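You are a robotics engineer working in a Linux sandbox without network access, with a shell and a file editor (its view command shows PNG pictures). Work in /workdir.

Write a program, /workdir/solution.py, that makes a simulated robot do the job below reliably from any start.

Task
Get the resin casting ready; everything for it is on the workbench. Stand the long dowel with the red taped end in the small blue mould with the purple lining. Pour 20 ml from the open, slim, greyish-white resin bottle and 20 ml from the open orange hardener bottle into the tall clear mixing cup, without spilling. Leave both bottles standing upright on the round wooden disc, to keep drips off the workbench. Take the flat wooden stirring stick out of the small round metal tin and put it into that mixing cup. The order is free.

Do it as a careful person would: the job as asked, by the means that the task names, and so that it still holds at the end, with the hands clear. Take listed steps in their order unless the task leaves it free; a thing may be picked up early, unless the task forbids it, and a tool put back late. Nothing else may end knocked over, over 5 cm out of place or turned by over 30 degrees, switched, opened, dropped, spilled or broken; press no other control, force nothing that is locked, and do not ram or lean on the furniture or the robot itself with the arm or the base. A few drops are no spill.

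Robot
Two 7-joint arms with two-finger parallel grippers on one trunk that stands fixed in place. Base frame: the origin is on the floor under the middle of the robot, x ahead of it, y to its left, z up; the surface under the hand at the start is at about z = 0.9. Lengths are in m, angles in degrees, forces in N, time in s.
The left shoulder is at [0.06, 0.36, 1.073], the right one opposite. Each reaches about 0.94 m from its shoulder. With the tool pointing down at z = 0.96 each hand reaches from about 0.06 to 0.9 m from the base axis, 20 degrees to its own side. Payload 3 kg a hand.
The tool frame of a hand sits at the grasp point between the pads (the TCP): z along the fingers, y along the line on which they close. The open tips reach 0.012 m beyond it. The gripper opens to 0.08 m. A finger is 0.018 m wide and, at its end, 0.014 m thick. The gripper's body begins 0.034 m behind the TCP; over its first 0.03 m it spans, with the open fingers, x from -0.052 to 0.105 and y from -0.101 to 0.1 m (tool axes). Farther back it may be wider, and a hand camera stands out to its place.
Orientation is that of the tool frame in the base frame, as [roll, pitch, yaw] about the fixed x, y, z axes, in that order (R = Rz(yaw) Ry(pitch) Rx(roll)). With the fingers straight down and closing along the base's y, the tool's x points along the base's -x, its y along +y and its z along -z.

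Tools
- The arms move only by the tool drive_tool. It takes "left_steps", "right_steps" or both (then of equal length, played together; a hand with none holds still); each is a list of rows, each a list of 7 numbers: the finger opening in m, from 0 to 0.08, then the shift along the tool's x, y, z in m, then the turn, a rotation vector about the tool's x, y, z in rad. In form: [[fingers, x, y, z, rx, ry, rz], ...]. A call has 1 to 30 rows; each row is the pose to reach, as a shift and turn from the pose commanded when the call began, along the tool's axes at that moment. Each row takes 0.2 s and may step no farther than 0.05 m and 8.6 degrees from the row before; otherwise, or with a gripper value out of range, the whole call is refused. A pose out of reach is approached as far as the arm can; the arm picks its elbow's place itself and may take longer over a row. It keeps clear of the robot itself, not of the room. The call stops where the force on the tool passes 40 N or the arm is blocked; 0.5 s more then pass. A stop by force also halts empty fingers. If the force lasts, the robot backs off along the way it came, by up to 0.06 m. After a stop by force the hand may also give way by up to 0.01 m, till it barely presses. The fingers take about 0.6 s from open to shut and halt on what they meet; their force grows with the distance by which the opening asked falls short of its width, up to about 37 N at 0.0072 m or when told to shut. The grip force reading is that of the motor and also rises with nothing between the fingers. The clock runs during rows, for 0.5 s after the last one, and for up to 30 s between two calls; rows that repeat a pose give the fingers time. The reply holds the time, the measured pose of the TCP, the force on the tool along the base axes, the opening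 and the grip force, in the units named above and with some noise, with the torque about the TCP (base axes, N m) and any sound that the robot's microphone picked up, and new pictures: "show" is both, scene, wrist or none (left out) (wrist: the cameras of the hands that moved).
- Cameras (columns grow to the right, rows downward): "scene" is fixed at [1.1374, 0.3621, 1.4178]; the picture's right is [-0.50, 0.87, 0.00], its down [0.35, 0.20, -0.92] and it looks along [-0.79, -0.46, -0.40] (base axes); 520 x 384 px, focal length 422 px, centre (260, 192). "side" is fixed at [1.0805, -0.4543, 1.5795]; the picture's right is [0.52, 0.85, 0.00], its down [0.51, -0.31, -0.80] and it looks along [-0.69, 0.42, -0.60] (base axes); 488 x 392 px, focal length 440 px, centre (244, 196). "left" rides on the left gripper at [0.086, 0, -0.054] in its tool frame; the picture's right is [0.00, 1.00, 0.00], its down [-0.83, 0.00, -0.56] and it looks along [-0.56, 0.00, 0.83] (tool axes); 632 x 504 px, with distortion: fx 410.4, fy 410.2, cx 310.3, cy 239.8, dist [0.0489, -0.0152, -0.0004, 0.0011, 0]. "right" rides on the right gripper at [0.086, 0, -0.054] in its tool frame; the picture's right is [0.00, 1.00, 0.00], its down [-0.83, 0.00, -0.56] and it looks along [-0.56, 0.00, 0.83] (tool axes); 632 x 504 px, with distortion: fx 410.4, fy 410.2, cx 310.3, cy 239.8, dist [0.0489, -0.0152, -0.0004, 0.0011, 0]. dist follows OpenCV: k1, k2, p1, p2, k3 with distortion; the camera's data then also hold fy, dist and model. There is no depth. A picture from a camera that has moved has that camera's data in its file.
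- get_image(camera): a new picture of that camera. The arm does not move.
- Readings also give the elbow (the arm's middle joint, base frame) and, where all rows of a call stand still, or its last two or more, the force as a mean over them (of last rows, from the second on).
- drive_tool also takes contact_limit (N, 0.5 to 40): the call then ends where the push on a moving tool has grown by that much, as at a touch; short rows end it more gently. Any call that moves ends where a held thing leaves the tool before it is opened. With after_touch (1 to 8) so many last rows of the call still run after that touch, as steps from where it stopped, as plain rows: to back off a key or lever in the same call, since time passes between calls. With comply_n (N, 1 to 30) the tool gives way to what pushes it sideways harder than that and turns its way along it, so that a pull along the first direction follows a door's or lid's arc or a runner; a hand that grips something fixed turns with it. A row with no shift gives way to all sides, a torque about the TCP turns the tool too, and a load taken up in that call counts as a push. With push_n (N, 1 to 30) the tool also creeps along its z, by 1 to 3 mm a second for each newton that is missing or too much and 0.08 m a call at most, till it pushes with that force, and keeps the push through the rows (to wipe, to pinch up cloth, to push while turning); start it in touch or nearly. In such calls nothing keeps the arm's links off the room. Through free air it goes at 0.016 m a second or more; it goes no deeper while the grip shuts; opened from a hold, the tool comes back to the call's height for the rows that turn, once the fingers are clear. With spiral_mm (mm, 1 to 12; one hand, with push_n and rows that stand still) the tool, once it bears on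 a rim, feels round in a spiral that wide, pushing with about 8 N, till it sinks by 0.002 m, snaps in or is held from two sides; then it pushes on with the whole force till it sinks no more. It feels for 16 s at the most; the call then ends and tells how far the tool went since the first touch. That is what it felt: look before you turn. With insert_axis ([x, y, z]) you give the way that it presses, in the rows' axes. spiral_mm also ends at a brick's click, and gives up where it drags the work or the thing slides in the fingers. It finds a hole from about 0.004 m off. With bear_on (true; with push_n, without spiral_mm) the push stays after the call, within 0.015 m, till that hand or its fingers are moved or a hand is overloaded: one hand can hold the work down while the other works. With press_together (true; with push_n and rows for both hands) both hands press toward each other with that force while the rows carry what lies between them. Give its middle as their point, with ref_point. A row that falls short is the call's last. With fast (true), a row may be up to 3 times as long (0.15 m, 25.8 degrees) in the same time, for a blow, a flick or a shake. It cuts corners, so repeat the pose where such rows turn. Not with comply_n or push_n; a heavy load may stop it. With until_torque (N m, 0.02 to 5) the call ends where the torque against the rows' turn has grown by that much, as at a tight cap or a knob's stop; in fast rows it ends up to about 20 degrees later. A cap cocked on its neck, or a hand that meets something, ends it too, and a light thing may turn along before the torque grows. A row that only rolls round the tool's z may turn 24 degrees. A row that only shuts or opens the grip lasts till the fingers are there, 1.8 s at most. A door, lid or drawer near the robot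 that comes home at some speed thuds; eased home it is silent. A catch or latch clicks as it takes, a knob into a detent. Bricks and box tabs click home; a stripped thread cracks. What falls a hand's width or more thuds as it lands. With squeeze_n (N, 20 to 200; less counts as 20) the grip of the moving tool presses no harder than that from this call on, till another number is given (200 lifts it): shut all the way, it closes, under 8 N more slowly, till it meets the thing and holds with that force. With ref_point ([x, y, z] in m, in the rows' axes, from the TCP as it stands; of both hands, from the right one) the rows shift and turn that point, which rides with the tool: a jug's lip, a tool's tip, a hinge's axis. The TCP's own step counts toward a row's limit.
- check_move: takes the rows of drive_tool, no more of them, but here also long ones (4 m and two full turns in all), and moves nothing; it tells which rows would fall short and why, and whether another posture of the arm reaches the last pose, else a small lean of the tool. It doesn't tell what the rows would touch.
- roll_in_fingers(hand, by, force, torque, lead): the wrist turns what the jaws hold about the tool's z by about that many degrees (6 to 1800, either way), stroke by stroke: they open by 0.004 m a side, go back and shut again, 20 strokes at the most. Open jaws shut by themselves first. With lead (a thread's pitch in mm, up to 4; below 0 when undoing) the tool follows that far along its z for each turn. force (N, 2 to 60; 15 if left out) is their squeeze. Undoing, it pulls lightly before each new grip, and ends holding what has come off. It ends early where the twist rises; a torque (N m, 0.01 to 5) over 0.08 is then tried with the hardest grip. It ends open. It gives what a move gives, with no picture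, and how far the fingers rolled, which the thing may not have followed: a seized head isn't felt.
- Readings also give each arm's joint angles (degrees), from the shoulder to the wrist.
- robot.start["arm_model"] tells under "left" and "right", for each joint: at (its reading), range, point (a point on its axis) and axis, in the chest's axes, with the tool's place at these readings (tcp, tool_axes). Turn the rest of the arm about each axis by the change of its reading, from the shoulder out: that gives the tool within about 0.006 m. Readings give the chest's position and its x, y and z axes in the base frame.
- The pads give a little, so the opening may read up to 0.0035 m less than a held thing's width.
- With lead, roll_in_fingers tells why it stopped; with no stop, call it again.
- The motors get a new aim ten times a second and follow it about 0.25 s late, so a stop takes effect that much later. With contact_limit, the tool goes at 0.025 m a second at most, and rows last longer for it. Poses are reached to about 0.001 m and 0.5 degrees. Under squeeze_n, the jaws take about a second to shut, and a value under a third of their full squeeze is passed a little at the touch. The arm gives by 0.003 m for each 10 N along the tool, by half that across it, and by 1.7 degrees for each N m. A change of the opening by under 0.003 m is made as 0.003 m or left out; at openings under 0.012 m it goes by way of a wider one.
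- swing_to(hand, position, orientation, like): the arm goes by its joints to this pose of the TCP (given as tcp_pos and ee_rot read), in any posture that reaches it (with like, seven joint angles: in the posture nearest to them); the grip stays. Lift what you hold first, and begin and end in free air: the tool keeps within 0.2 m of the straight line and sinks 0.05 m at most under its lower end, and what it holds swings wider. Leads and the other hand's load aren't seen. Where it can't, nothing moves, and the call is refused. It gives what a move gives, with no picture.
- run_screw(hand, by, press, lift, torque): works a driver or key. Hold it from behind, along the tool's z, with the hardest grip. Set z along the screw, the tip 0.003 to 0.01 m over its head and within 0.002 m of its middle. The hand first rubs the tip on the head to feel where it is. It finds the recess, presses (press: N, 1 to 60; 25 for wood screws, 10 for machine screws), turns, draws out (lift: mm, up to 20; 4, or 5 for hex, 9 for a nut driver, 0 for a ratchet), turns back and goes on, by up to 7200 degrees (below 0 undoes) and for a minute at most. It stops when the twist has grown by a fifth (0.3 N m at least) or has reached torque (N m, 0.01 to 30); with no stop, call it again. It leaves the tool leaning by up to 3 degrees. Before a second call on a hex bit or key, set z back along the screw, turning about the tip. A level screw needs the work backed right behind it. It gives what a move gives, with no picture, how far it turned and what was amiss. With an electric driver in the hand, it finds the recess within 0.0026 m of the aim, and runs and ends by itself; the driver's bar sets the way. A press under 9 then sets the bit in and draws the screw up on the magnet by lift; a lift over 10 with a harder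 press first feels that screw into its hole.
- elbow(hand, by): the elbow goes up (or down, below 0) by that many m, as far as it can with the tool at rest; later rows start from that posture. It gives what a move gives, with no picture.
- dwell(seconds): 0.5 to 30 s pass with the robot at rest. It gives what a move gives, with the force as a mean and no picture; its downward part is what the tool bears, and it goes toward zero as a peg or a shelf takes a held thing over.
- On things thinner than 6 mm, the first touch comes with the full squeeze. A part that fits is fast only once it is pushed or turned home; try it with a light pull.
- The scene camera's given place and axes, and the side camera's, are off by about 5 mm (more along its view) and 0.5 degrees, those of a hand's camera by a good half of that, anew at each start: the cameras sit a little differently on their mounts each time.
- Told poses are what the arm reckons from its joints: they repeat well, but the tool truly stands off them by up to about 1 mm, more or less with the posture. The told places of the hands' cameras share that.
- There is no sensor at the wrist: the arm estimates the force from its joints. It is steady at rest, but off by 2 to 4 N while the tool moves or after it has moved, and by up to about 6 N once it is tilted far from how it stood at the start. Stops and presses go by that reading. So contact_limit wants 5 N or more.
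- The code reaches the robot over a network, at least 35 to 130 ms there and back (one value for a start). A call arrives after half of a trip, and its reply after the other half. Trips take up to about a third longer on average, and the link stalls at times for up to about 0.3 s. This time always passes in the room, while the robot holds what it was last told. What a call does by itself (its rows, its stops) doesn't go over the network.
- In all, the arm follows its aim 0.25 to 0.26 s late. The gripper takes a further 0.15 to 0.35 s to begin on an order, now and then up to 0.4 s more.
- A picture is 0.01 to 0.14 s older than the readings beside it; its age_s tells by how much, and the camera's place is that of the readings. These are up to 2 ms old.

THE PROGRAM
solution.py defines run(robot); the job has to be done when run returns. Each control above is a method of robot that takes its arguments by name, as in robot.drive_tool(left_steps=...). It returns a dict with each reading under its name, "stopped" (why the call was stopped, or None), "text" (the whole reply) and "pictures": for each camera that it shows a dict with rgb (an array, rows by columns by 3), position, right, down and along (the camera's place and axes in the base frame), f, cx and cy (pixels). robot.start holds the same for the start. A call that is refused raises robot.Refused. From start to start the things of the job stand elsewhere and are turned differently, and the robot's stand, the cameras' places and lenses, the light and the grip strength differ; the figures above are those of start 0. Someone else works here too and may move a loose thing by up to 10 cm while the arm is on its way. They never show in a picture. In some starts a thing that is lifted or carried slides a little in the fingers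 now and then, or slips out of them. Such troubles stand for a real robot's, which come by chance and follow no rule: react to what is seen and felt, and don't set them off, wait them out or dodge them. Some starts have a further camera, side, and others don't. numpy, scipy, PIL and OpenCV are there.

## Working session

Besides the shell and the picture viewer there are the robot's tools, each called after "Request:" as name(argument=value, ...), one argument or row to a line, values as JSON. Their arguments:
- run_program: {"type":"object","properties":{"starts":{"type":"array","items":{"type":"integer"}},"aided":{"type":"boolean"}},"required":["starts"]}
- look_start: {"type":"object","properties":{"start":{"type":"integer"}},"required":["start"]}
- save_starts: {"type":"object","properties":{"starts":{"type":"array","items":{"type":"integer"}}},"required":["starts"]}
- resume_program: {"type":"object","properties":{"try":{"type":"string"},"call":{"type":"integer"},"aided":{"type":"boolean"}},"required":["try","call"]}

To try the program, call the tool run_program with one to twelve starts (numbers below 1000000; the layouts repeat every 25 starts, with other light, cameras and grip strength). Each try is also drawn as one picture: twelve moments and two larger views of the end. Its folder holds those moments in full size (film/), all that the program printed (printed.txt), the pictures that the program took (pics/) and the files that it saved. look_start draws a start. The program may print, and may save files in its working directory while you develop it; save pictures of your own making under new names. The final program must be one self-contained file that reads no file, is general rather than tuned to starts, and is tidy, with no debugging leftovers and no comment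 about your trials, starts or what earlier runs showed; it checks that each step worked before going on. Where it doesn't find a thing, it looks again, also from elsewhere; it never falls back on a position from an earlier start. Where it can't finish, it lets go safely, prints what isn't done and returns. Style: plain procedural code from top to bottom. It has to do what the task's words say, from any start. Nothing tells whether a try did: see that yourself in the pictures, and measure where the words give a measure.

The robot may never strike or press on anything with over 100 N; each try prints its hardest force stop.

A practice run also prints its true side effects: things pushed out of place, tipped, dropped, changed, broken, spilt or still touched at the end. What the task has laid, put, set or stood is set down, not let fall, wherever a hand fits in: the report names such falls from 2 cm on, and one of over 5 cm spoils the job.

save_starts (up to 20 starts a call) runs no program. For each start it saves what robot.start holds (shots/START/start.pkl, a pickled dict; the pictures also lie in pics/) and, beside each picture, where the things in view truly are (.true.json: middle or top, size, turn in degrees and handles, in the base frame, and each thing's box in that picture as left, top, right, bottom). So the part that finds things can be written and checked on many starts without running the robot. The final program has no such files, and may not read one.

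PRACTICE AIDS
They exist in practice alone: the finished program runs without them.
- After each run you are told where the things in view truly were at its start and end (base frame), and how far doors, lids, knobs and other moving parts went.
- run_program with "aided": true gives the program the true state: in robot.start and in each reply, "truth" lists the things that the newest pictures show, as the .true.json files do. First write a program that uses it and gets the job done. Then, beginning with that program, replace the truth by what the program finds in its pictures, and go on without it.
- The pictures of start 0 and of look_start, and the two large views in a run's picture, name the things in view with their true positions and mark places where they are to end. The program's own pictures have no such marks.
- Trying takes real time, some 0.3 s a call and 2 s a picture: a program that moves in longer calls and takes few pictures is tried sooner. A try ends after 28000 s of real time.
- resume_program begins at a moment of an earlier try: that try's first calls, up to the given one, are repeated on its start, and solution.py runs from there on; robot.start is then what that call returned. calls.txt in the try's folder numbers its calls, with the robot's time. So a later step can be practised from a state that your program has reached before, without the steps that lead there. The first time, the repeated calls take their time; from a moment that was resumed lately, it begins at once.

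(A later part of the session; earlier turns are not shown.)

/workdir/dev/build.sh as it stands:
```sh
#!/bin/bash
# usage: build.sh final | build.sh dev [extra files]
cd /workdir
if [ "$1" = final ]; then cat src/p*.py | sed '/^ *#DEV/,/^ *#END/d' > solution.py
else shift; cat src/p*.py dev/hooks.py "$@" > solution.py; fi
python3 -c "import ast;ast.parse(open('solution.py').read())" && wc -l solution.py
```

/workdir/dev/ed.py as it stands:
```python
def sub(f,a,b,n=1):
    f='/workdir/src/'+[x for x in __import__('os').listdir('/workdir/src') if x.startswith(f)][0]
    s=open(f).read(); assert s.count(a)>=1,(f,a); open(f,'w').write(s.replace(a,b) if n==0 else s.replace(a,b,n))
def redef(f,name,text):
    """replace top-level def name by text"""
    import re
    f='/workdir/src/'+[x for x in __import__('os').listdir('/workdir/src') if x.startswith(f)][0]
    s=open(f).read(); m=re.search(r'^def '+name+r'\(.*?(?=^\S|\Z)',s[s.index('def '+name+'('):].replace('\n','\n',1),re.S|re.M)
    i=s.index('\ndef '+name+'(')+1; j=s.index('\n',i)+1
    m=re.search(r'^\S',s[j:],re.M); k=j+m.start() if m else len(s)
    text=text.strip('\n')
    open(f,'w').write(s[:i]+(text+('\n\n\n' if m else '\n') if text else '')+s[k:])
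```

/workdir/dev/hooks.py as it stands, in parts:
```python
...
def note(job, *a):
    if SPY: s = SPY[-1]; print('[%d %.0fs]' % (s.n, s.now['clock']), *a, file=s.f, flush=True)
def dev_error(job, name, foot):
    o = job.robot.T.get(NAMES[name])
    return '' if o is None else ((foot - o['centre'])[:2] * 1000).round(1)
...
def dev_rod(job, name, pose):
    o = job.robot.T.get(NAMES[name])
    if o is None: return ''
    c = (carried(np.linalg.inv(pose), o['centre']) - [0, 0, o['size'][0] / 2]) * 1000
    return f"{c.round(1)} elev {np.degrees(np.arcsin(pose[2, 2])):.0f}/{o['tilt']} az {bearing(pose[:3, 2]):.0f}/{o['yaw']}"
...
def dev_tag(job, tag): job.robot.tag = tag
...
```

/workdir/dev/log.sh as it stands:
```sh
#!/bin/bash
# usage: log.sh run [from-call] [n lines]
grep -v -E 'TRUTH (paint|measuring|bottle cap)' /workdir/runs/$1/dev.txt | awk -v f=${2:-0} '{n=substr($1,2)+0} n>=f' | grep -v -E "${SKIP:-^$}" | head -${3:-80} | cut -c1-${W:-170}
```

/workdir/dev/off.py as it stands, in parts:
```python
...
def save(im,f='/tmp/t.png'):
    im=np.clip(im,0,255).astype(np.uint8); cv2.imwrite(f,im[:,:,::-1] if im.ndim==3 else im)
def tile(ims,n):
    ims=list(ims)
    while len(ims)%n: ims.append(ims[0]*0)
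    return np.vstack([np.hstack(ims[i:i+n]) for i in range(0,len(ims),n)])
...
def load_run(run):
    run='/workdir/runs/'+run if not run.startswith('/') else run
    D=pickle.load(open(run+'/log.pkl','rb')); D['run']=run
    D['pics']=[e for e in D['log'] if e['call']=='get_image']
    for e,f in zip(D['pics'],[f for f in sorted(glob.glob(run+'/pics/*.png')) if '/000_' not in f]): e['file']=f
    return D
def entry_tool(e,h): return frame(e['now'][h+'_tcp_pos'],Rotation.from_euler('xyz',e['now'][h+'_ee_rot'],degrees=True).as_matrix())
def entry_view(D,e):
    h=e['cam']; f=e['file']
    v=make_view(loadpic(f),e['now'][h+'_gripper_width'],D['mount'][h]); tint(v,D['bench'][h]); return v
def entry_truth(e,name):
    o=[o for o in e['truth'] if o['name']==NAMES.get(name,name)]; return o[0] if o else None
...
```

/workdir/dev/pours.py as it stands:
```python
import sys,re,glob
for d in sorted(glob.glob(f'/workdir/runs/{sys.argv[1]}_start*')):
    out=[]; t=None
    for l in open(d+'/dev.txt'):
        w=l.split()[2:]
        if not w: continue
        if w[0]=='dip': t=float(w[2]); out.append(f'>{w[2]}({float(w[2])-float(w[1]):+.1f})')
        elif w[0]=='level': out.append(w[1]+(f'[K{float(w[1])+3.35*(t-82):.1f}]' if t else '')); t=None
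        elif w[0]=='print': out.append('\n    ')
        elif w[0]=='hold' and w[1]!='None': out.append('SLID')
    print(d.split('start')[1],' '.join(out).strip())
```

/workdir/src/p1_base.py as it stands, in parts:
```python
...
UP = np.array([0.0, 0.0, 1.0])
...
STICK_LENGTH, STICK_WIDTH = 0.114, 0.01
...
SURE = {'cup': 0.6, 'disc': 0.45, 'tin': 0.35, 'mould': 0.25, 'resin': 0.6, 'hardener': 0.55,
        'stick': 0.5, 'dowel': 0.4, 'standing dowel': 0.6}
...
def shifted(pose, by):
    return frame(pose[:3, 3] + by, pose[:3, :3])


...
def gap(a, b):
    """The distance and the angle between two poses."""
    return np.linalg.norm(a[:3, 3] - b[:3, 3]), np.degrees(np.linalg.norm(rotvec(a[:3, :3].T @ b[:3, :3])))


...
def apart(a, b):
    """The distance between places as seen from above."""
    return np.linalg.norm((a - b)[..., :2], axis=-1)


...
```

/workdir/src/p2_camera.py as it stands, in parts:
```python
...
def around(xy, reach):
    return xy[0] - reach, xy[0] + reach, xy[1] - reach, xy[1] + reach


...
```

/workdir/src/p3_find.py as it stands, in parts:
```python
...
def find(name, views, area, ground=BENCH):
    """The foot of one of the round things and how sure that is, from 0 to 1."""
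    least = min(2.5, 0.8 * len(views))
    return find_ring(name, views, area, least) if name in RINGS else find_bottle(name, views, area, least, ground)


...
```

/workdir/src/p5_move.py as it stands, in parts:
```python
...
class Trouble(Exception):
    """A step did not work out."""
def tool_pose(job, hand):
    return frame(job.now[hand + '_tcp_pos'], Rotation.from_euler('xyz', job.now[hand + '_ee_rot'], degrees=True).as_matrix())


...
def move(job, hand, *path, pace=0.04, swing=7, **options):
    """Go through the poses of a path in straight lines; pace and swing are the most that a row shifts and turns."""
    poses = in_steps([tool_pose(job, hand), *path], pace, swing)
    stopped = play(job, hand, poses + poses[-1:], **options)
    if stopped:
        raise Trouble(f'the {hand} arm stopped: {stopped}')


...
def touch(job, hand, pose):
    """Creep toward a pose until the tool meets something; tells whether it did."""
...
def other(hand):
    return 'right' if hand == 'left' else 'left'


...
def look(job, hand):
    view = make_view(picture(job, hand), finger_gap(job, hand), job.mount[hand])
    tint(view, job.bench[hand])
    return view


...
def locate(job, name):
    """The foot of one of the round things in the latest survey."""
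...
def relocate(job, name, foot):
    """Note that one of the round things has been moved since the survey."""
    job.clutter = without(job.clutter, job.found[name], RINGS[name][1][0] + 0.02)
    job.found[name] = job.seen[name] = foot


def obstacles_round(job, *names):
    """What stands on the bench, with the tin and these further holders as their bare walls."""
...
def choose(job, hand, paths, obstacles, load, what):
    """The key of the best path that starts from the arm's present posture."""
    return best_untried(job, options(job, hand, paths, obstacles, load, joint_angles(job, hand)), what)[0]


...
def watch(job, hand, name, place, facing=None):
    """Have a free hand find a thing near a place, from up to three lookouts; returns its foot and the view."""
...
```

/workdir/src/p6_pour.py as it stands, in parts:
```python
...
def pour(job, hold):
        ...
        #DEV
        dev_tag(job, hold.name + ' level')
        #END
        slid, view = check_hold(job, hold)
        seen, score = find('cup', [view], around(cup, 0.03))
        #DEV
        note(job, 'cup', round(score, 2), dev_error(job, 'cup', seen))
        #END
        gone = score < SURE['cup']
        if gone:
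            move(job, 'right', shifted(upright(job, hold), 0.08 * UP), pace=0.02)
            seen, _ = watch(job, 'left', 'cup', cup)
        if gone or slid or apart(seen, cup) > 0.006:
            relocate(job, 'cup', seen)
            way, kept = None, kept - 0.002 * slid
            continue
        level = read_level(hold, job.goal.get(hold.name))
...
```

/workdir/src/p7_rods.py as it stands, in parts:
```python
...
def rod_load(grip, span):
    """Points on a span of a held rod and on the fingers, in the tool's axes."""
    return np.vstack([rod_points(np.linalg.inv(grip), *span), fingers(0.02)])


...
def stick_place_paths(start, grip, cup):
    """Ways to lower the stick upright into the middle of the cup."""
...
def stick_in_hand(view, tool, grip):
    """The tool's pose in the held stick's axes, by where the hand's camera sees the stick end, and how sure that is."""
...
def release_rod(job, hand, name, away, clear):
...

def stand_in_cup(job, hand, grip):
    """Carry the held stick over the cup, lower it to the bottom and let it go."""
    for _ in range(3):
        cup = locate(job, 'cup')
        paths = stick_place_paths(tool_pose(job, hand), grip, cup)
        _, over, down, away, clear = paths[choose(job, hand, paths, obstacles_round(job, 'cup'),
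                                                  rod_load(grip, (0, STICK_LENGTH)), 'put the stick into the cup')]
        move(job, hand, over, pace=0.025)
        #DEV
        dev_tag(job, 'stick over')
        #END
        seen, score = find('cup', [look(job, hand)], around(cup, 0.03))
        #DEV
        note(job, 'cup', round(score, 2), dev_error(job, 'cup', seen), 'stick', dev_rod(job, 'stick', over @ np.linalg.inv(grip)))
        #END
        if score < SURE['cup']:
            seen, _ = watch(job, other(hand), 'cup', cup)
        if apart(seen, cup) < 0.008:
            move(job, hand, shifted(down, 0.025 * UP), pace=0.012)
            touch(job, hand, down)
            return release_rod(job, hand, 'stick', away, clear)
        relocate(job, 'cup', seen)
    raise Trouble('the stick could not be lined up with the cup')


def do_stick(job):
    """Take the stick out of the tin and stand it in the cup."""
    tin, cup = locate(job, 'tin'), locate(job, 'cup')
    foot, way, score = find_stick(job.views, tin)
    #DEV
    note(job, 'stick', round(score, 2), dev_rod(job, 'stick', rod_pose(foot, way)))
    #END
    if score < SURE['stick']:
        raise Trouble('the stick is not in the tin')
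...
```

```bash
cd /workdir && cat > /tmp/e.py <<'E'
exec(open('/workdir/dev/ed.py').read())
sub('p6',"gone = score < SURE['cup']","gone = score < 0.7 * SURE['cup']")
redef('p7','stand_in_cup','''
def stand_in_cup(job, hand, grip):
    """Carry the held stick over the cup and, once they are seen lined up, lower it to the bottom and let it go."""
    for _ in range(6):
        cup = locate(job, 'cup')
        paths = stick_place_paths(tool_pose(job, hand), grip, cup)
        _, over, down, away, clear = paths[choose(job, hand, paths, obstacles_round(job, 'cup'),
                                                  rod_load(grip, (0, STICK_LENGTH)), 'put the stick into the cup')]
        move(job, hand, over, pace=0.025)
        #DEV
        dev_tag(job, 'stick over')
        #END
        view = look(job, hand)
        held, score = stick_in_hand(view, tool_pose(job, hand), grip)
        #DEV
        note(job, 'stick in hand', round(score, 2), round(gap(held, grip)[1]), dev_rod(job, 'stick', over @ np.linalg.inv(grip)), dev_rod(job, 'stick', over @ np.linalg.inv(held)))
        #END
        if score > SURE['stick'] and gap(held, grip)[1] > 5.5:
            grip = held
            continue
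        seen, score = find('cup', [view], around(cup, 0.03))
        #DEV
        note(job, 'cup', round(score, 2), dev_error(job, 'cup', seen))
        #END
        if score < SURE['cup']:
            seen, _ = watch(job, other(hand), 'cup', cup)
        if apart(seen, cup) < 0.008:
            move(job, hand, shifted(down, 0.025 * UP), pace=0.012)
            touch(job, hand, down)
            return release_rod(job, hand, 'stick', away, clear)
        relocate(job, 'cup', seen)
    raise Trouble('the stick could not be lined up with the cup')
''')
E
python3 /tmp/e.py; dev/build.sh dev
```

```text
1784 solution.py
```

Request:
run_program(
  starts=[51,52,53,55,56,57,61,62],
  aided=true,
)

```text
start 51: the program ran to its end; ended at 1039 s after 610 calls; force stops 0; side effects: none; picture: runs/014_start51/film.png
truly, at the start (base frame, m): taped dowel middle [0.412, 0.332, 0.903], turned -7.0 degrees; silicone mould middle [0.448, 0.153, 0.931], turned 90.0 degrees; resin bottle middle [0.48, -0.1, 0.96], turned 90.0 degrees; mixing cup middle [0.609, -0.012, 0.947], turned 63.0 degrees; round table top middle [0.413, -0.275, 0.909], turned 105.0 degrees; hardener bottle middle [0.802, -0.121, 0.96], turned 33.0 degrees; stirring stick middle [0.621, 0.281, 0.954], turned 85.0 degrees; resin box lid middle [0.474, 0.429, 1.042], turned to 36.5 degrees (shut 0.0, open 170.0); crumpled cling film middle [0.448, 0.148, 0.918]; plywood offcut middle [0.465, 0.191, 0.906], turned 94.0 degrees; stick tin middle [0.61, 0.27, 0.934], turned 90.0 degrees; resin box middle [0.473, 0.429, 0.963], turned 60.0 degrees; measuring cup middle [0.619, 0.182, 0.916], turned -120.0 degrees; measuring cup middle [0.625, 0.114, 0.916], turned 110.0 degrees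; putty scrap middle [0.686, -0.144, 0.901], turned 62.0 degrees; paper towel middle [0.356, 0.096, 0.896], its own corners [[0.435, -0.067, 0.9], [0.512, 0.186, 0.9], [0.273, 0.259, 0.899], [0.243, 0.008, 0.828]], 95% lying open
truly, at the end (base frame, m): taped dowel middle [0.392, 0.186, 1.011], turned -30.0 degrees; silicone mould middle [0.449, 0.153, 0.931], turned 90.0 degrees; resin bottle middle [0.368, -0.287, 0.978], turned 170.0 degrees; mixing cup middle [0.609, -0.012, 0.947], turned 63.0 degrees; round table top middle [0.413, -0.275, 0.909], turned 105.0 degrees; hardener bottle middle [0.462, -0.262, 0.978], turned -159.0 degrees; stirring stick middle [0.62, -0.014, 0.957], turned -18.0 degrees; resin box lid middle [0.474, 0.429, 1.042], turned to 36.5 degrees (shut 0.0, open 170.0); resin box middle [0.473, 0.429, 0.963], turned 60.0 degrees; sheathing tape middle [0.48, -0.55, 0.93], turned 90.0 degrees; tape measure middle [0.38, -0.73, 0.933], turned 110.0 degrees; tape scrap middle [0.405, 0.671, 0.911], turned 26.0 degrees; paint stand middle [0.459, 0.686, 0.925], turned 24.0 degrees
truly, parts that move: resin box lid turns from 0 (shut) to 170 (open) degrees: 36.5 at the start, 36.5 to 36.5 on the way, 36.5 at the end
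Setback in pouring 20 ml of hardener and standing its bottle on the disc: the hardener could not be measured out
clock 1038.8 calls 610 real 2898 {'resin': 19.9, 'hardener': 20.9} undone []

start 52: the program ran to its end; ended at 787 s after 473 calls; force stops 0; side effects: none; picture: runs/014_start52/film.png
truly, at the start (base frame, m): taped dowel middle [0.341, 0.451, 0.903], turned -153.0 degrees; silicone mould middle [0.398, 0.053, 0.931], turned 90.0 degrees; resin bottle middle [0.39, -0.2, 0.96], turned -14.0 degrees; mixing cup middle [0.59, -0.132, 0.947], turned -138.0 degrees; round table top middle [0.459, -0.443, 0.909], turned -94.0 degrees; hardener bottle middle [0.811, -0.186, 0.96], turned 7.0 degrees; stirring stick middle [0.571, 0.181, 0.954], turned 85.0 degrees; resin box lid middle [0.424, 0.329, 1.042], turned to 36.5 degrees (shut 0.0, open 170.0); stick tin middle [0.56, 0.17, 0.934], turned 90.0 degrees; resin box middle [0.423, 0.329, 0.963], turned 60.0 degrees; putty plug middle [0.771, 0.095, 1.007], turned 90.0 degrees; measuring cup middle [0.569, 0.082, 0.916], turned -120.0 degrees; plywood offcut middle [0.415, 0.091, 0.906], turned 94.0 degrees; measuring cup middle [0.575, 0.014, 0.916], turned 110.0 degrees; crumpled cling film middle [0.398, 0.048, 0.918]; vase middle [0.771, 0.095, 0.96], turned 90.0 degrees
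truly, at the end (base frame, m): taped dowel middle [0.342, 0.02, 1.011], turned 31.0 degrees; silicone mould middle [0.399, 0.054, 0.931], turned 90.0 degrees; resin bottle middle [0.419, -0.42, 0.978], turned 31.0 degrees; mixing cup middle [0.59, -0.132, 0.947], turned -138.0 degrees; round table top middle [0.459, -0.443, 0.909], turned -94.0 degrees; hardener bottle middle [0.5, -0.468, 0.978], turned 81.0 degrees; stirring stick middle [0.601, -0.141, 0.958], turned -45.0 degrees; resin box lid middle [0.424, 0.329, 1.042], turned to 36.5 degrees (shut 0.0, open 170.0); sheathing tape middle [0.43, -0.65, 0.93], turned 90.0 degrees; paint stand middle [0.409, 0.586, 0.925], turned 24.0 degrees; tape scrap middle [0.355, 0.571, 0.911], turned 26.0 degrees; paint stand middle [0.378, 0.67, 0.924], turned 102.0 degrees; paint stand middle [0.259, 0.638, 0.925], turned 82.0 degrees; resin box middle [0.423, 0.329, 0.963], turned 60.0 degrees
truly, parts that move: resin box lid turns from 0 (shut) to 170 (open) degrees: 36.5 at the start, 36.5 to 36.5 on the way, 36.5 at the end
clock 786.9 calls 473 real 2445 {'resin': 22.4, 'hardener': 20.1} undone []

start 53: the program ran to its end; ended at 987 s after 568 calls; force stops 0; side effects: none; picture: runs/014_start53/film.png
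truly, at the start (base frame, m): taped dowel middle [0.507, 0.319, 0.903], turned -91.0 degrees; silicone mould middle [0.398, 0.053, 0.931], turned 90.0 degrees; resin bottle middle [0.489, -0.223, 0.96], turned -160.0 degrees; mixing cup middle [0.717, -0.12, 0.947], turned 100.0 degrees; round table top middle [0.373, -0.419, 0.909], turned 42.0 degrees; hardener bottle middle [0.603, -0.372, 0.96], turned 99.0 degrees; stirring stick middle [0.571, 0.181, 0.954], turned 85.0 degrees; resin box lid middle [0.424, 0.329, 1.042], turned to 36.5 degrees (shut 0.0, open 170.0); bottle cap middle [0.7, -0.35, 0.908], turned 90.0 degrees; putty scrap middle [0.636, -0.244, 0.901], turned 62.0 degrees; bottle cap middle [0.7, -0.42, 0.908], turned 90.0 degrees; stick tin middle [0.56, 0.17, 0.934], turned 90.0 degrees; crumpled cling film middle [0.398, 0.048, 0.918]; measuring cup middle [0.569, 0.082, 0.916], turned -120.0 degrees; plywood offcut middle [0.415, 0.091, 0.906], turned 94.0 degrees; measuring cup middle [0.575, 0.014, 0.916], turned 110.0 degrees
truly, at the end (base frame, m): taped dowel middle [0.463, 0.053, 1.011], turned 180.0 degrees; silicone mould middle [0.397, 0.054, 0.931], turned 90.0 degrees; resin bottle middle [0.332, -0.395, 0.978], turned -101.0 degrees; mixing cup middle [0.717, -0.12, 0.947], turned 100.0 degrees; round table top middle [0.373, -0.419, 0.909], turned 42.0 degrees; hardener bottle middle [0.419, -0.406, 0.978], turned -81.0 degrees; stirring stick middle [0.717, -0.121, 0.961], turned 127.0 degrees; resin box lid middle [0.424, 0.329, 1.042], turned to 36.5 degrees (shut 0.0, open 170.0); sheathing tape middle [0.43, -0.65, 0.93], turned 90.0 degrees; paint stand middle [0.409, 0.586, 0.925], turned 24.0 degrees; tape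 scrap middle [0.355, 0.571, 0.911], turned 26.0 degrees; paint stand middle [0.378, 0.67, 0.924], turned 102.0 degrees; paint stand middle [0.259, 0.638, 0.925], turned 82.0 degrees; resin box middle [0.423, 0.329, 0.963], turned 60.0 degrees
truly, parts that move: resin box lid turns from 0 (shut) to 170 (open) degrees: 36.5 at the start, 36.5 to 36.5 on the way, 36.5 at the end
Setback in putting the stirring stick into the mixing cup: there is no clear way to put the stick into the cup
clock 986.5 calls 568 real 2853 {'resin': 20.1, 'hardener': 20.9} undone []

start 55: the program ran to its end; ended at 811 s after 482 calls; force stops 0; side effects: none; picture: runs/014_start55/film.png
truly, at the start (base frame, m): taped dowel middle [0.362, 0.282, 0.903], turned -7.0 degrees; silicone mould middle [0.397, 0.104, 0.931], turned 90.0 degrees; resin bottle middle [0.603, -0.283, 0.96], turned 155.0 degrees; mixing cup middle [0.565, -0.042, 0.947], turned -175.0 degrees; round table top middle [0.359, -0.38, 0.909], turned 90.0 degrees; hardener bottle middle [0.667, -0.029, 0.96], turned 39.0 degrees; stirring stick middle [0.571, 0.231, 0.954], turned 85.0 degrees; resin box lid middle [0.424, 0.379, 1.042], turned to 36.5 degrees (shut 0.0, open 170.0); stick tin middle [0.56, 0.22, 0.934], turned 90.0 degrees; crumpled cling film middle [0.398, 0.099, 0.918]; plywood offcut middle [0.414, 0.141, 0.906], turned 94.0 degrees; measuring cup middle [0.568, 0.132, 0.916], turned -120.0 degrees; resin box middle [0.423, 0.38, 0.963], turned 60.0 degrees; putty scrap middle [0.636, -0.194, 0.901], turned 62.0 degrees; measuring cup middle [0.574, 0.064, 0.916], turned 110.0 degrees; bottle cap middle [0.7, -0.3, 0.908], turned 90.0 degrees
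truly, at the end (base frame, m): taped dowel middle [0.336, 0.138, 1.009], turned -30.0 degrees; silicone mould middle [0.397, 0.104, 0.931], turned 90.0 degrees; resin bottle middle [0.318, -0.356, 0.978], turned -108.0 degrees; mixing cup middle [0.565, -0.042, 0.947], turned -175.0 degrees; round table top middle [0.359, -0.38, 0.909], turned 90.0 degrees; hardener bottle middle [0.401, -0.403, 0.978], turned 84.0 degrees; stirring stick middle [0.551, -0.044, 0.958], turned -178.0 degrees; resin box lid middle [0.424, 0.379, 1.042], turned to 36.5 degrees (shut 0.0, open 170.0); sheathing tape middle [0.43, -0.6, 0.93], turned 90.0 degrees; resin box middle [0.423, 0.38, 0.963], turned 60.0 degrees; tape scrap middle [0.355, 0.621, 0.911], turned 26.0 degrees; paint stand middle [0.409, 0.636, 0.925], turned 24.0 degrees; paint stand middle [0.259, 0.688, 0.925], turned 82.0 degrees
truly, parts that move: resin box lid turns from 0 (shut) to 170 (open) degrees: 36.5 at the start, 36.5 to 36.5 on the way, 36.5 at the end
clock 811.2 calls 482 real 2567 {'resin': 19.4, 'hardener': 19.9} undone []

start 56: the program ran to its end; ended at 826 s after 481 calls; force stops 0; side effects: none; picture: runs/014_start56/film.png
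truly, at the start (base frame, m): taped dowel middle [0.412, 0.332, 0.903], turned -7.0 degrees; silicone mould middle [0.448, 0.153, 0.931], turned 90.0 degrees; resin bottle middle [0.399, -0.112, 0.96], turned 63.0 degrees; mixing cup middle [0.636, -0.034, 0.947], turned 24.0 degrees; round table top middle [0.45, -0.303, 0.909], turned 75.0 degrees; hardener bottle middle [0.744, -0.086, 0.96], turned 15.0 degrees; stirring stick middle [0.621, 0.281, 0.954], turned 85.0 degrees; resin box lid middle [0.474, 0.429, 1.042], turned to 36.5 degrees (shut 0.0, open 170.0); crumpled cling film middle [0.448, 0.148, 0.918]; plywood offcut middle [0.465, 0.191, 0.906], turned 94.0 degrees; putty scrap middle [0.686, -0.144, 0.901], turned 62.0 degrees; bottle cap middle [0.75, -0.25, 0.908], turned 90.0 degrees; wood splint middle [0.393, 0.084, 0.902], turned 94.0 degrees; stick tin middle [0.61, 0.27, 0.934], turned 90.0 degrees; bottle cap middle [0.75, -0.32, 0.908], turned 90.0 degrees; measuring cup middle [0.619, 0.182, 0.916], turned -120.0 degrees
truly, at the end (base frame, m): taped dowel middle [0.39, 0.187, 1.011], turned -31.0 degrees; silicone mould middle [0.448, 0.153, 0.931], turned 90.0 degrees; resin bottle middle [0.402, -0.289, 0.978], turned 93.0 degrees; mixing cup middle [0.636, -0.034, 0.947], turned 24.0 degrees; round table top middle [0.45, -0.303, 0.909], turned 75.0 degrees; hardener bottle middle [0.497, -0.291, 0.978], turned 91.0 degrees; stirring stick middle [0.648, -0.038, 0.958], turned -15.0 degrees; resin box lid middle [0.474, 0.429, 1.042], turned to 36.5 degrees (shut 0.0, open 170.0); resin box middle [0.473, 0.429, 0.963], turned 60.0 degrees; sheathing tape middle [0.48, -0.55, 0.93], turned 90.0 degrees; tape measure middle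 [0.38, -0.73, 0.933], turned 110.0 degrees; tape scrap middle [0.405, 0.671, 0.911], turned 26.0 degrees; paint stand middle [0.459, 0.686, 0.925], turned 24.0 degrees
truly, parts that move: resin box lid turns from 0 (shut) to 170 (open) degrees: 36.5 at the start, 36.5 to 36.5 on the way, 36.5 at the end
clock 825.7 calls 481 real 2566 {'resin': 20.6, 'hardener': 20.4} undone []

start 57: the program ran to its end; ended at 832 s after 492 calls; force stops 0; side effects: none; picture: runs/014_start57/film.png
truly, at the start (base frame, m): taped dowel middle [0.362, 0.282, 0.903], turned -7.0 degrees; silicone mould middle [0.398, 0.103, 0.931], turned 90.0 degrees; resin bottle middle [0.491, -0.124, 0.96], turned -95.0 degrees; mixing cup middle [0.69, -0.022, 0.947], turned 29.0 degrees; round table top middle [0.355, -0.291, 0.909], turned -93.0 degrees; hardener bottle middle [0.694, -0.228, 0.96], turned -32.0 degrees; stirring stick middle [0.571, 0.231, 0.954], turned 85.0 degrees; resin box lid middle [0.424, 0.379, 1.042], turned to 36.5 degrees (shut 0.0, open 170.0); stick tin middle [0.56, 0.22, 0.934], turned 90.0 degrees; putty plug middle [0.771, 0.145, 1.007], turned 90.0 degrees; resin box middle [0.423, 0.379, 0.963], turned 60.0 degrees; putty scrap middle [0.636, -0.194, 0.901], turned 62.0 degrees; measuring cup middle [0.569, 0.132, 0.916], turned -120.0 degrees; vase middle [0.771, 0.145, 0.96], turned 90.0 degrees; bottle cap middle [0.7, -0.3, 0.908], turned 90.0 degrees; measuring cup middle [0.575, 0.064, 0.916], turned 110.0 degrees
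truly, at the end (base frame, m): taped dowel middle [0.338, 0.138, 1.01], turned -31.0 degrees; silicone mould middle [0.398, 0.103, 0.931], turned 90.0 degrees; resin bottle middle [0.31, -0.305, 0.978], turned -36.0 degrees; mixing cup middle [0.69, -0.022, 0.947], turned 29.0 degrees; round table top middle [0.355, -0.291, 0.909], turned -93.0 degrees; hardener bottle middle [0.397, -0.316, 0.978], turned 148.0 degrees; stirring stick middle [0.703, -0.025, 0.958], turned -15.0 degrees; resin box lid middle [0.424, 0.379, 1.042], turned to 36.5 degrees (shut 0.0, open 170.0); sheathing tape middle [0.43, -0.6, 0.93], turned 90.0 degrees; resin box middle [0.423, 0.379, 0.963], turned 60.0 degrees; tape scrap middle [0.355, 0.621, 0.911], turned 26.0 degrees; paint stand middle [0.409, 0.636, 0.925], turned 24.0 degrees
truly, parts that move: resin box lid turns from 0 (shut) to 170 (open) degrees: 36.5 at the start, 36.5 to 36.5 on the way, 36.5 at the end
clock 832.1 calls 492 real 2597 {'resin': 19.9, 'hardener': 19.9} undone []

start 61: the program ran to its end; ended at 811 s after 475 calls; force stops 0; side effects: none; picture: runs/014_start61/film.png
truly, at the start (base frame, m): taped dowel middle [0.329, 0.229, 0.903], turned -176.0 degrees; silicone mould middle [0.397, 0.054, 0.931], turned 90.0 degrees; resin bottle middle [0.5, -0.22, 0.96], turned 121.0 degrees; mixing cup middle [0.654, -0.186, 0.947], turned 21.0 degrees; round table top middle [0.41, -0.447, 0.909], turned 79.0 degrees; hardener bottle middle [0.672, -0.039, 0.96], turned -174.0 degrees; stirring stick middle [0.571, 0.181, 0.954], turned 85.0 degrees; resin box lid middle [0.424, 0.329, 1.042], turned to 36.5 degrees (shut 0.0, open 170.0); stick tin middle [0.56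, 0.17, 0.934], turned 90.0 degrees; measuring cup middle [0.568, 0.082, 0.916], turned -120.0 degrees; resin box middle [0.423, 0.33, 0.963], turned 60.0 degrees; plywood offcut middle [0.414, 0.091, 0.906], turned 94.0 degrees; crumpled cling film middle [0.398, 0.049, 0.918]; putty plug middle [0.77, 0.095, 1.007], turned 90.0 degrees; measuring cup middle [0.574, 0.014, 0.916], turned 110.0 degrees; putty scrap middle [0.636, -0.244, 0.901], turned 62.0 degrees
truly, at the end (base frame, m): taped dowel middle [0.445, 0.008, 1.011], turned 135.0 degrees; silicone mould middle [0.397, 0.054, 0.931], turned 90.0 degrees; resin bottle middle [0.368, -0.422, 0.978], turned 124.0 degrees; mixing cup middle [0.654, -0.186, 0.947], turned 21.0 degrees; round table top middle [0.41, -0.447, 0.909], turned 79.0 degrees; hardener bottle middle [0.435, -0.407, 0.978], turned -143.0 degrees; stirring stick middle [0.65, -0.181, 0.955], turned 122.0 degrees; resin box lid middle [0.424, 0.329, 1.042], turned to 36.5 degrees (shut 0.0, open 170.0); sheathing tape middle [0.43, -0.65, 0.93], turned 90.0 degrees; paint stand middle [0.409, 0.586, 0.925], turned 24.0 degrees; tape scrap middle [0.355, 0.571, 0.911], turned 26.0 degrees; paint stand middle [0.377, 0.67, 0.924], turned 102.0 degrees; paint stand middle [0.259, 0.638, 0.925], turned 82.0 degrees; resin box middle [0.423, 0.33, 0.963], turned 60.0 degrees
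truly, parts that move: resin box lid turns from 0 (shut) to 170 (open) degrees: 36.5 at the start, 36.5 to 36.5 on the way, 36.5 at the end
clock 810.5 calls 475 real 4083 {'resin': 20.4, 'hardener': 20.4} undone []

start 62: the program ran to its end; ended at 854 s after 490 calls; force stops 0; side effects: none; picture: runs/014_start62/film.png
truly, at the start (base frame, m): taped dowel middle [0.362, 0.232, 0.903], turned -7.0 degrees; silicone mould middle [0.397, 0.054, 0.931], turned 90.0 degrees; resin bottle middle [0.59, -0.229, 0.96], turned 179.0 degrees; mixing cup middle [0.635, -0.078, 0.947], turned 28.0 degrees; round table top middle [0.394, -0.39, 0.909], turned -89.0 degrees; hardener bottle middle [0.799, -0.223, 0.96], turned -50.0 degrees; stirring stick middle [0.571, 0.181, 0.954], turned 85.0 degrees; putty plug middle [0.77, 0.095, 1.007], turned 90.0 degrees; resin box lid middle [0.424, 0.329, 1.042], turned to 36.5 degrees (shut 0.0, open 170.0); stick tin middle [0.56, 0.17, 0.934], turned 90.0 degrees; measuring cup middle [0.568, 0.082, 0.916], turned -120.0 degrees; measuring cup middle [0.574, 0.014, 0.916], turned 110.0 degrees; vase middle [0.77, 0.095, 0.96], turned 90.0 degrees; crumpled cling film middle [0.398, 0.049, 0.918]; plywood offcut middle [0.414, 0.091, 0.906], turned 94.0 degrees; resin box middle [0.423, 0.33, 0.963], turned 60.0 degrees
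truly, at the end (base frame, m): taped dowel middle [0.334, 0.072, 1.011], turned -15.0 degrees; silicone mould middle [0.398, 0.054, 0.931], turned 90.0 degrees; resin bottle middle [0.352, -0.366, 0.978], turned -106.0 degrees; mixing cup middle [0.635, -0.078, 0.947], turned 28.0 degrees; round table top middle [0.394, -0.39, 0.909], turned -89.0 degrees; hardener bottle middle [0.44, -0.376, 0.978], turned 115.0 degrees; stirring stick middle [0.647, -0.083, 0.958], turned -24.0 degrees; resin box lid middle [0.424, 0.329, 1.042], turned to 36.5 degrees (shut 0.0, open 170.0); sheathing tape middle [0.43, -0.65, 0.93], turned 90.0 degrees; paint stand middle [0.409, 0.586, 0.925], turned 24.0 degrees; tape scrap middle [0.355, 0.571, 0.911], turned 26.0 degrees; paint stand middle [0.377, 0.67, 0.924], turned 102.0 degrees; paint stand middle [0.259, 0.638, 0.925], turned 82.0 degrees; resin box middle [0.423, 0.33, 0.963], turned 60.0 degrees
truly, parts that move: resin box lid turns from 0 (shut) to 170 (open) degrees: 36.5 at the start, 36.5 to 36.5 on the way, 36.5 at the end
clock 853.9 calls 490 real 2562 {'resin': 21.4, 'hardener': 21.4} undone []
```

```bash
cd /workdir; python3 dev/pours.py 014; grep -h -E 'SOUND|STOPPED|short [a-z]|^\[[0-9 s]*\] short' runs/014_start*/dev.txt | cut -c1-200 | head -20; for s in 51 52 53 55 56 57 61 62; do echo $s $(grep -h ' match ' runs/014_start$s/dev.txt | awk '{printf "%s/%s ", $(NF-1), $NF}'); done
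```

```text
51 57.6 >84.7(+0.0) 51.4[K60.4] >87.1(+0.1) 43.6[K60.7] >83.4(-4.2) SLID 43.6[K48.3] >86.9(+0.2) 43.6[K60.0] >88.0(+0.5) 41.8[K61.9] 
     SLID 51.0 >85.6(-0.1) 45.6[K57.7] >88.0(-0.2) 38.8[K58.9] 39.6 49.8 
     SLID 38.6 >87.9(-0.3) 34.4[K54.2]
52 64.8 >82.6(+0.1) 59.6[K61.6] >85.2(+0.0) 50.2[K60.9] >85.7(+0.2) 47.0[K59.4] 
     55.2 >85.7(+0.3) 47.8[K60.2] >87.7(+0.0) 40.8[K59.9] >88.2(+0.1) 39.2[K60.0]
53 68.8 >81.2(-0.1) 64.2[K61.5] >79.6(-4.3) 64.2[K56.2] >83.6(+0.3) 56.4[K61.8] >80.6(-3.8) 56.4[K51.7] >84.4(+0.0) 52.8[K60.8] 
     61.4 >83.4(-0.1) 56.4[K61.1] >86.1(+0.1) 47.6[K61.3] >86.7(+0.1) 44.8[K60.5]
55 56.8 >84.8(-0.1) 51.4[K60.8] >87.0(-0.3) 43.4[K60.1] >87.5(-0.1) 41.4[K59.8] SLID 
     64.8 >82.6(+0.1) 59.4[K61.4] >85.1(+0.0) 51.4[K61.8] >85.8(+0.1) 49.0[K61.7]
56 56.8 >85.0(+0.1) 51.6[K61.7] >87.6(+0.0) 43.8[K62.6] >88.5(+0.2) 40.4[K62.2] 
     69.0 >81.0(-0.3) 64.0[K60.6] >83.7(+0.1) 55.8[K61.5] >84.4(+0.1) 52.8[K60.8]
57 71.8 >80.9(+0.5) 66.0[K62.3] >83.4(+0.1) 57.8[K62.5] >83.8(-0.1) 56.8[K62.8] >84.2(+0.1) 56.0[K63.4] 
     60.6 >84.0(+0.2) 54.0[K60.7] >86.2(+0.0) 46.0[K60.1] >86.4(-0.1) 44.8[K59.5]
61 SLID 65.0 >81.6(+0.0) 64.2[K62.9] >85.2(+0.0) 53.4[K64.1] >86.3(+0.1) 48.8[K63.2] 
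     61.0 >83.4(-0.2) 56.2[K60.9] >86.2(+0.1) 47.4[K61.5] >86.8(+0.0) 44.8[K60.9]
62 59.2 >84.3(+0.1) 53.6[K61.3] >86.9(+0.1) 45.4[K61.8] >87.7(+0.3) 42.2[K61.3] 
     52.8 >86.3(+0.2) 46.0[K60.4] >88.2(-0.3) 38.8[K59.6] >88.5(-0.2) 38.2[K60.0] >89.2(+0.4) 35.8[K59.9]
51 0.73/0.76 0.62/0.65 0.93/0.95 0.65/0.7 0.94/0.95 0.38/0.59 0.39/0.77 0.79/0.8 0.62/0.69 0.87/0.93 0.65/0.67 0.93/0.94 0.73/0.75 0.31/0.42 0.72/0.72 0.57/0.58 0.9/0.92 0.55/0.55 0.89/0.9 0.74/0.74 0.64/0.65 0.67/0.68 0.18/0.34 0.59/0.6 0.47/0.48 0.81/0.82 0.63/0.64
52 0.78/0.8 0.76/0.78 0.89/0.95 0.75/0.77 0.91/0.97 0.79/0.81 0.92/0.97 0.9/0.9 0.54/0.55 0.47/0.48 0.83/0.85 0.45/0.46 0.8/0.81 0.47/0.47 0.83/0.86 0.53/0.53
53 0.68/0.68 0.48/0.55 0.91/0.92 0.46/0.55 0.91/0.92 0.48/0.56 0.91/0.91 0.49/0.57 0.91/0.91 0.5/0.57 0.91/0.91 0.67/0.68 0.49/0.49 0.42/0.42 0.81/0.81 0.41/0.41 0.78/0.79 0.39/0.39 0.76/0.76 0.47/0.47
55 0.62/0.62 0.6/0.61 0.93/0.94 0.61/0.62 0.95/0.95 0.63/0.64 0.95/0.95 0.3/0.5 0.8/0.8 0.63/0.64 0.53/0.54 0.93/0.93 0.55/0.56 0.92/0.92 0.55/0.55 0.8/0.8 0.57/0.57
56 0.75/0.76 0.64/0.66 0.91/0.92 0.61/0.64 0.92/0.92 0.62/0.64 0.91/0.92 0.74/0.75 0.52/0.54 0.53/0.53 0.86/0.87 0.52/0.52 0.82/0.83 0.5/0.51 0.8/0.82 0.61/0.61
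57 0.7/0.71 0.59/0.61 0.88/0.89 0.57/0.59 0.88/0.88 0.57/0.6 0.9/0.91 0.58/0.61 0.91/0.92 0.63/0.65 0.51/0.51 0.59/0.6 0.86/0.87 0.57/0.59 0.85/0.85 0.56/0.58 0.85/0.86 0.65/0.65
61 0.52/0.71 0.79/0.79 0.57/0.59 0.96/0.96 0.53/0.56 0.96/0.97 0.54/0.57 0.94/0.94 0.68/0.68 0.43/0.45 0.33/0.33 0.88/0.9 0.35/0.36 0.86/0.87 0.34/0.36 0.85/0.86 0.5/0.5
62 0.68/0.69 0.51/0.56 0.93/0.95 0.54/0.6 0.94/0.94 0.61/0.66 0.96/0.96 0.78/0.79 0.5/0.5 0.51/0.51 0.82/0.85 0.55/0.55 0.84/0.85 0.56/0.56 0.91/0.91 0.56/0.56 0.83/0.83 0.62/0.62
```

```bash
cd /workdir && SKIP='locate|on disc|calib|TRUTH (paint|meas|bottle)|stick in tin|touch| cup ' dev/log.sh 014_start51 170 60
```

```text
[211 367s] choose take the hardener 27 [(1.02, 30)]
[211 367s] print -69 grab 30 off 81
[215 387s] near hardener 0.96 [ 1.  -0.3  0. ] [0.3 1.3]
[218 390s] near hardener 0.99 [ 1.  -0.3  0. ] [0.3 1.3]
[224 398s] choose pour the hardener 33 [(0.49, (110, 0))]
[227 406s] match [0.4, -0.0, 0.0, -1.5, -0.4, 0.1] 0.31 0.42
[227 406s] hold [1. 0. 0.] error [-0.1  0.  -0.8]
[228 408s] choose pour the hardener 33 [(0.49, (120, 0))]
[231 413s] match [-0.0, 0.0, 0.0, 0.1, -0.0, 0.1] 0.72 0.72
[231 413s] hold None error [ 0.   0.5 -1.1]
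[231 413s] level 51.0 score 0.6 rival 0.37
[234 419s] match [-0.0, -0.0, -0.0, -0.1, -0.1, 0.1] 0.57 0.58
[236 427s] dip 85.7 85.6 None
[240 433s] match [-0.1, -0.0, -0.0, -0.1, -0.2, 0.1] 0.9 0.92
[240 433s] hold None error [ 0.2  0.  -1.5]
[240 433s] level 45.6 score 0.59 rival 0.33
[243 439s] match [0.0, 0.0, 0.0, 0.0, 0.0, 0.0] 0.55 0.55
[245 446s] dip 88.2 88.0 None
[249 452s] match [0.0, 0.0, -0.0, -0.0, -0.1, -0.0] 0.89 0.9
[249 452s] hold None error [-0.3  0.9 -0.9]
[249 452s] level 38.8 score 0.52 rival 0.36
[250 455s] choose pour the hardener 33 [(0.47, (130, 0))]
[253 459s] match [-0.2, -0.0, 0.1, -0.1, -0.1, 0.1] 0.74 0.74
[253 459s] hold None error [ 0.1  0.3 -0.7]
[253 459s] level 39.6 score 0.5 rival 0.34
[254 462s] choose pour the hardener 33 [(0.47, (100, 0))]
[257 468s] match [0.2, 0.0, -0.1, -0.0, 0.1, -0.1] 0.64 0.65
[257 468s] hold None error [-0.2 -0.1 -0.9]
[257 468s] level 49.8 score 0.31 rival 0.25
[258 471s] choose stand the hardener on the disc 31 [(0.85, (165, 225))]
[261 477s] match [0.1, -0.0, -0.0, -0.1, 0.0, -0.1] 0.67 0.68
[261 477s] hold None error [ 0.5  1.2 -0.9]
[261 477s] disc 0.55 [1.5 1.5]
[266 491s] Setback in pouring 20 ml of hardener and standing its bottle on the disc: the hardener could not be measured out
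[332 576s] choose take the hardener 21 [(0.21, 120)]
[332 576s] print -14 grab 120 off 46
[336 587s] near hardener 0.89 [ 0.  -0.3  0. ] [0.7 1.8]
[339 590s] near hardener 0.92 [-0.7 -0.3  0. ] [0.  1.8]
[345 598s] choose pour the hardener 33 [(0.45, (140, 0))]
[348 605s] match [0.8, 0.2, 0.2, 0.4, -0.7, -0.3] 0.18 0.34
[348 605s] hold [ 1.8 -0.4  0.2] error [-1.7 -0.1 -0.2]
[349 608s] choose pour the hardener 33 [(0.43, (90, 0))]
[352 614s] match [0.3, 0.0, -0.1, 0.2, 0.2, 0.0] 0.59 0.6
[352 614s] hold None error [-0.7 -0.1 -0.5]
[352 614s] level 38.6 score 0.83 rival 0.36
[355 620s] match [0.2, -0.0, -0.0, -0.2, 0.0, -0.1] 0.47 0.48
[357 627s] dip 88.2 87.9 None
[361 633s] match [0.1, 0.0, 0.1, 0.0, -0.1, 0.0] 0.81 0.82
[361 633s] hold None error [-1.1  0.   0. ]
[361 633s] level 34.4 score 0.85 rival 0.28
[362 635s] choose stand the hardener on the disc 29 [(0.84, (150, 225))]
[365 642s] match [-0.2, 0.0, -0.0, 0.0, -0.1, -0.0] 0.63 0.64
[365 642s] hold None error [-0.2  0.6  0.3]
[365 642s] disc 0.38 [1.  2.5]
[436 740s] stick 0.71 [ 1.1 -1.4  0.2] elev 62/63 az 88/85.0
[436 740s] takes 22 [(0.75, ('left', (0, 90)))] direct 4
[436 740s] choose take the stick 4 [(0.71, ('left', (-16, 90)))]
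[440 758s] near tin 0.49 [0. 0. 0.] [1. 1.]
[443 763s] gap 0.0014
[448 775s] stick in hand 0.89 9 [-0.5 -8.5 -1.5] elev 90/90 az 180/179.0 [-0.5  0.2 -2.3] elev 81/90 az 180/179.0
```

```bash
cd /workdir && SKIP='locate|on disc|calib|TRUTH (paint|meas|bottle)|stick in tin|touch| cup ' dev/log.sh 014_start51 0 45 | tail -32 | cut -c1-110; echo; grep -E ' match |dip' runs/014_start53/dev.txt | head -14; echo; grep -E -A1 ' match .* 0.3 0.5$' runs/014_start55/dev.txt;  grep -E -A1 ' match .* 0.52 0.71$' runs/014_start61/dev.txt
```

```text
[93 170s] match [0.2, -0.0, -0.1, 0.1, 0.3, 0.2] 0.65 0.7
[95 178s] dip 87.0 87.1 None
[99 184s] match [0.0, -0.0, -0.0, 0.1, -0.1, -0.0] 0.94 0.95
[99 184s] hold None error [-2.  -0.1 -0.5]
[99 184s] level 43.6 score 0.92 rival 0.09
[102 190s] match [1.9, 0.1, -0.0, 6.2, 1.0, -0.1] 0.38 0.59
[102 190s] dip 87.6 83.4 None
[106 197s] match [1.8, 0.0, 0.1, 0.5, 0.6, -0.4] 0.39 0.77
[106 197s] hold [ 0.9 -0.6  0.1] error [-2.2 -0.  -1. ]
[107 200s] choose pour the resin 33 [(0.5, (100, 0))]
[110 204s] match [-0.1, -0.0, -0.0, -0.1, -0.0, 0.0] 0.79 0.8
[110 204s] hold None error [-2.   0.1 -1. ]
[110 204s] level 43.6 score 0.99 rival 0.14
[113 210s] match [0.3, -0.0, -0.1, -0.4, 0.2, 0.3] 0.62 0.69
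[115 216s] dip 86.7 86.9 None
[119 222s] match [0.2, -0.0, 0.0, -0.3, -0.1, 0.1] 0.87 0.93
[119 222s] hold None error [-2.   0.5 -0.6]
[119 222s] level 43.6 score 0.98 rival 0.14
[122 228s] match [0.2, 0.0, -0.1, 0.1, 0.3, 0.2] 0.65 0.67
[124 235s] dip 87.5 88.0 None
[128 241s] match [-0.0, 0.0, -0.0, 0.0, -0.1, 0.0] 0.93 0.94
[128 241s] hold None error [-2.4  0.8 -0.5]
[128 241s] level 41.8 score 0.92 rival 0.12
[129 244s] choose stand the resin on the disc 9 [(0.74, (195, 0))]
[132 250s] match [-0.0, -0.1, -0.1, -0.3, 0.1, 0.2] 0.73 0.75
[132 250s] hold None error [-2.3  0.6 -0.5]
[132 250s] disc 0.0 [0.5 2. ]
[133 254s] choose look at the disc 67 [(0.93, (105, 80))]
[139 267s] watch disc [ 0.4145 -0.2735  0.9   ] 0.69 [1.5 1.5]
[211 367s] choose take the hardener 27 [(1.02, 30)]
[211 367s] print -69 grab 30 off 81
[215 387s] near hardener 0.96 [ 1.  -0.3  0. ] [0.3 1.3]

[80 145s] match [0.1, -0.0, -0.0, -0.1, 0.0, 0.0] 0.68 0.68
[83 151s] match [-0.4, 0.2, 0.0, 0.7, 0.1, 0.1] 0.48 0.55
[85 158s] dip 81.3 81.2 None
[89 164s] match [-0.0, 0.0, -0.0, 0.0, -0.0, 0.0] 0.91 0.92
[92 170s] match [-0.5, 0.2, 0.1, 0.6, 0.1, 0.2] 0.46 0.55
[92 170s] dip 83.9 79.6 None
[96 178s] match [-0.1, 0.0, -0.0, -0.1, -0.0, 0.1] 0.91 0.92
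[99 184s] match [-0.4, 0.2, 0.0, 0.7, 0.1, 0.2] 0.48 0.56
[101 191s] dip 83.3 83.6 None
[105 197s] match [-0.0, 0.0, -0.0, -0.0, -0.0, 0.0] 0.91 0.91
[108 203s] match [-0.4, 0.2, 0.1, 0.5, 0.2, 0.2] 0.49 0.57
[108 203s] dip 84.4 80.6 None
[112 210s] match [-0.0, -0.0, 0.0, -0.1, -0.0, 0.1] 0.91 0.91
[115 216s] match [-0.4, 0.2, 0.0, 0.5, 0.2, 0.1] 0.5 0.57

[111 207s] match [1.6, -0.0, -0.0, -6.5, 0.5, -0.2] 0.3 0.5
[111 207s] hold [ 0.8 -0.4 -0. ] error [ 0.2  0.8 -0.3]
[81 142s] match [1.0, 0.0, -0.1, 2.5, 0.3, -0.2] 0.52 0.71
[81 142s] hold [ 0.6 -0.3 -0.1] error [ 1.3 -0.   0.5]
```

```bash
cd /workdir && grep -E 'stick|Setback| cup ' runs/014_start53/dev.txt | tail -22 | cut -c1-190; for s in 51 52 55 56 57 61 62; do grep -h 'stick in hand' runs/014_start$s/dev.txt | awk '{printf "%s/%s ",$6,$7}'; echo -n ' | '; done
```

```text
[239 437s] cup 1.16 [-0.5  0.5]
[314 549s] stick in tin 0.79 {'centre': [0.571, 0.181, 0.954], 'yaw': 85.0, 'tilt': 63, 'foot_top_z': [0.904, 1.005]}
[314 549s] locate cup [ 0.7165 -0.1205  0.9   ] 1.05 [-0.5 -0.5]
[314 549s] stick 0.79 [ 0.7 -1.9  0.9] elev 61/63 az 88/85.0
[314 549s] choose take the stick 5 [(0.54, ('left', (-32, 270)))]
[323 584s] choose put the stick into the cup 6 [(0.54, 45)]
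[326 590s] stick in hand 0.79 7 [-0.7 -7.1  1.5] elev 90/90 az -148/139.0 [-0.7 -0.5  0.6] elev 83/90 az 135/139.0
[326 590s] choose put the stick into the cup 8 [(0.65, 60)]
[329 594s] stick in hand 0.73 19 [-0.2 -0.7  0.5] elev 90/90 az -13/31.0 [ -0.2 -18.1   4.9] elev 71/90 az -30/31.0
[329 594s] choose put the stick into the cup 0 []
[333 608s] Setback in putting the stirring stick into the mixing cup: there is no clear way to put the stick into the cup
[399 696s] stick in tin 0.79 {'centre': [0.563, 0.18, 0.951], 'yaw': 76.0, 'tilt': 55, 'foot_top_z': [0.904, 0.998]}
[399 696s] locate cup [ 0.716 -0.12   0.9  ] 1.06 [-1.  0.]
[399 696s] stick 0.79 [-0.4 -0.3  2.7] elev 54/55 az 77/76.0
[399 696s] choose take the stick 4 [(0.36, ('left', (-32, 90)))]
[408 731s] choose put the stick into the cup 1 [(0.36, 0)]
[411 737s] stick in hand 0.94 2 [-1.  -0.   2.5] elev 90/90 az -90/158.0 [-1.   1.8  2.4] elev 88/90 az 90/158.0
[411 737s] cup 1.21 [-0.5  0.5]
[482 836s] stick in tin 0.25 {'centre': [0.717, -0.121, 0.961], 'yaw': 127.0, 'tilt': 90, 'foot_top_z': [0.904, 1.018]}
[482 836s] locate cup [ 0.7165 -0.1205  0.9   ] 1.06 [-0.5 -0.5]
[568 986s] stick in tin 0.23 {'centre': [0.717, -0.121, 0.961], 'yaw': 127.0, 'tilt': 90, 'foot_top_z': [0.904, 1.018]}
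[568 986s] locate cup [ 0.716 -0.12   0.9  ] 1.03 [-1.  0.]
0.89/9 0.91/0  | 0.86/14 0.81/0  | 0.83/4  | 0.86/6 0.86/1  | 0.85/7 0.8/1  | 0.65/4  | 0.82/10 0.78/0  | 
```

```bash
cd /workdir && cat > /tmp/c4.py <<'E'
exec(open('/workdir/dev/off.py').read())
ims=[]
D=load_run('014_start53')
for e in [e for e in D['pics'] if e['tag']=='stick over'][:3]:
    h=e['cam']; tool=entry_tool(e,h); o=entry_truth(e,'stick')
    v=entry_view(D,e); ims.append(v['rgb'])
save(tile(ims,3))
E
python3 /tmp/c4.py
```

```text
(no output)
```

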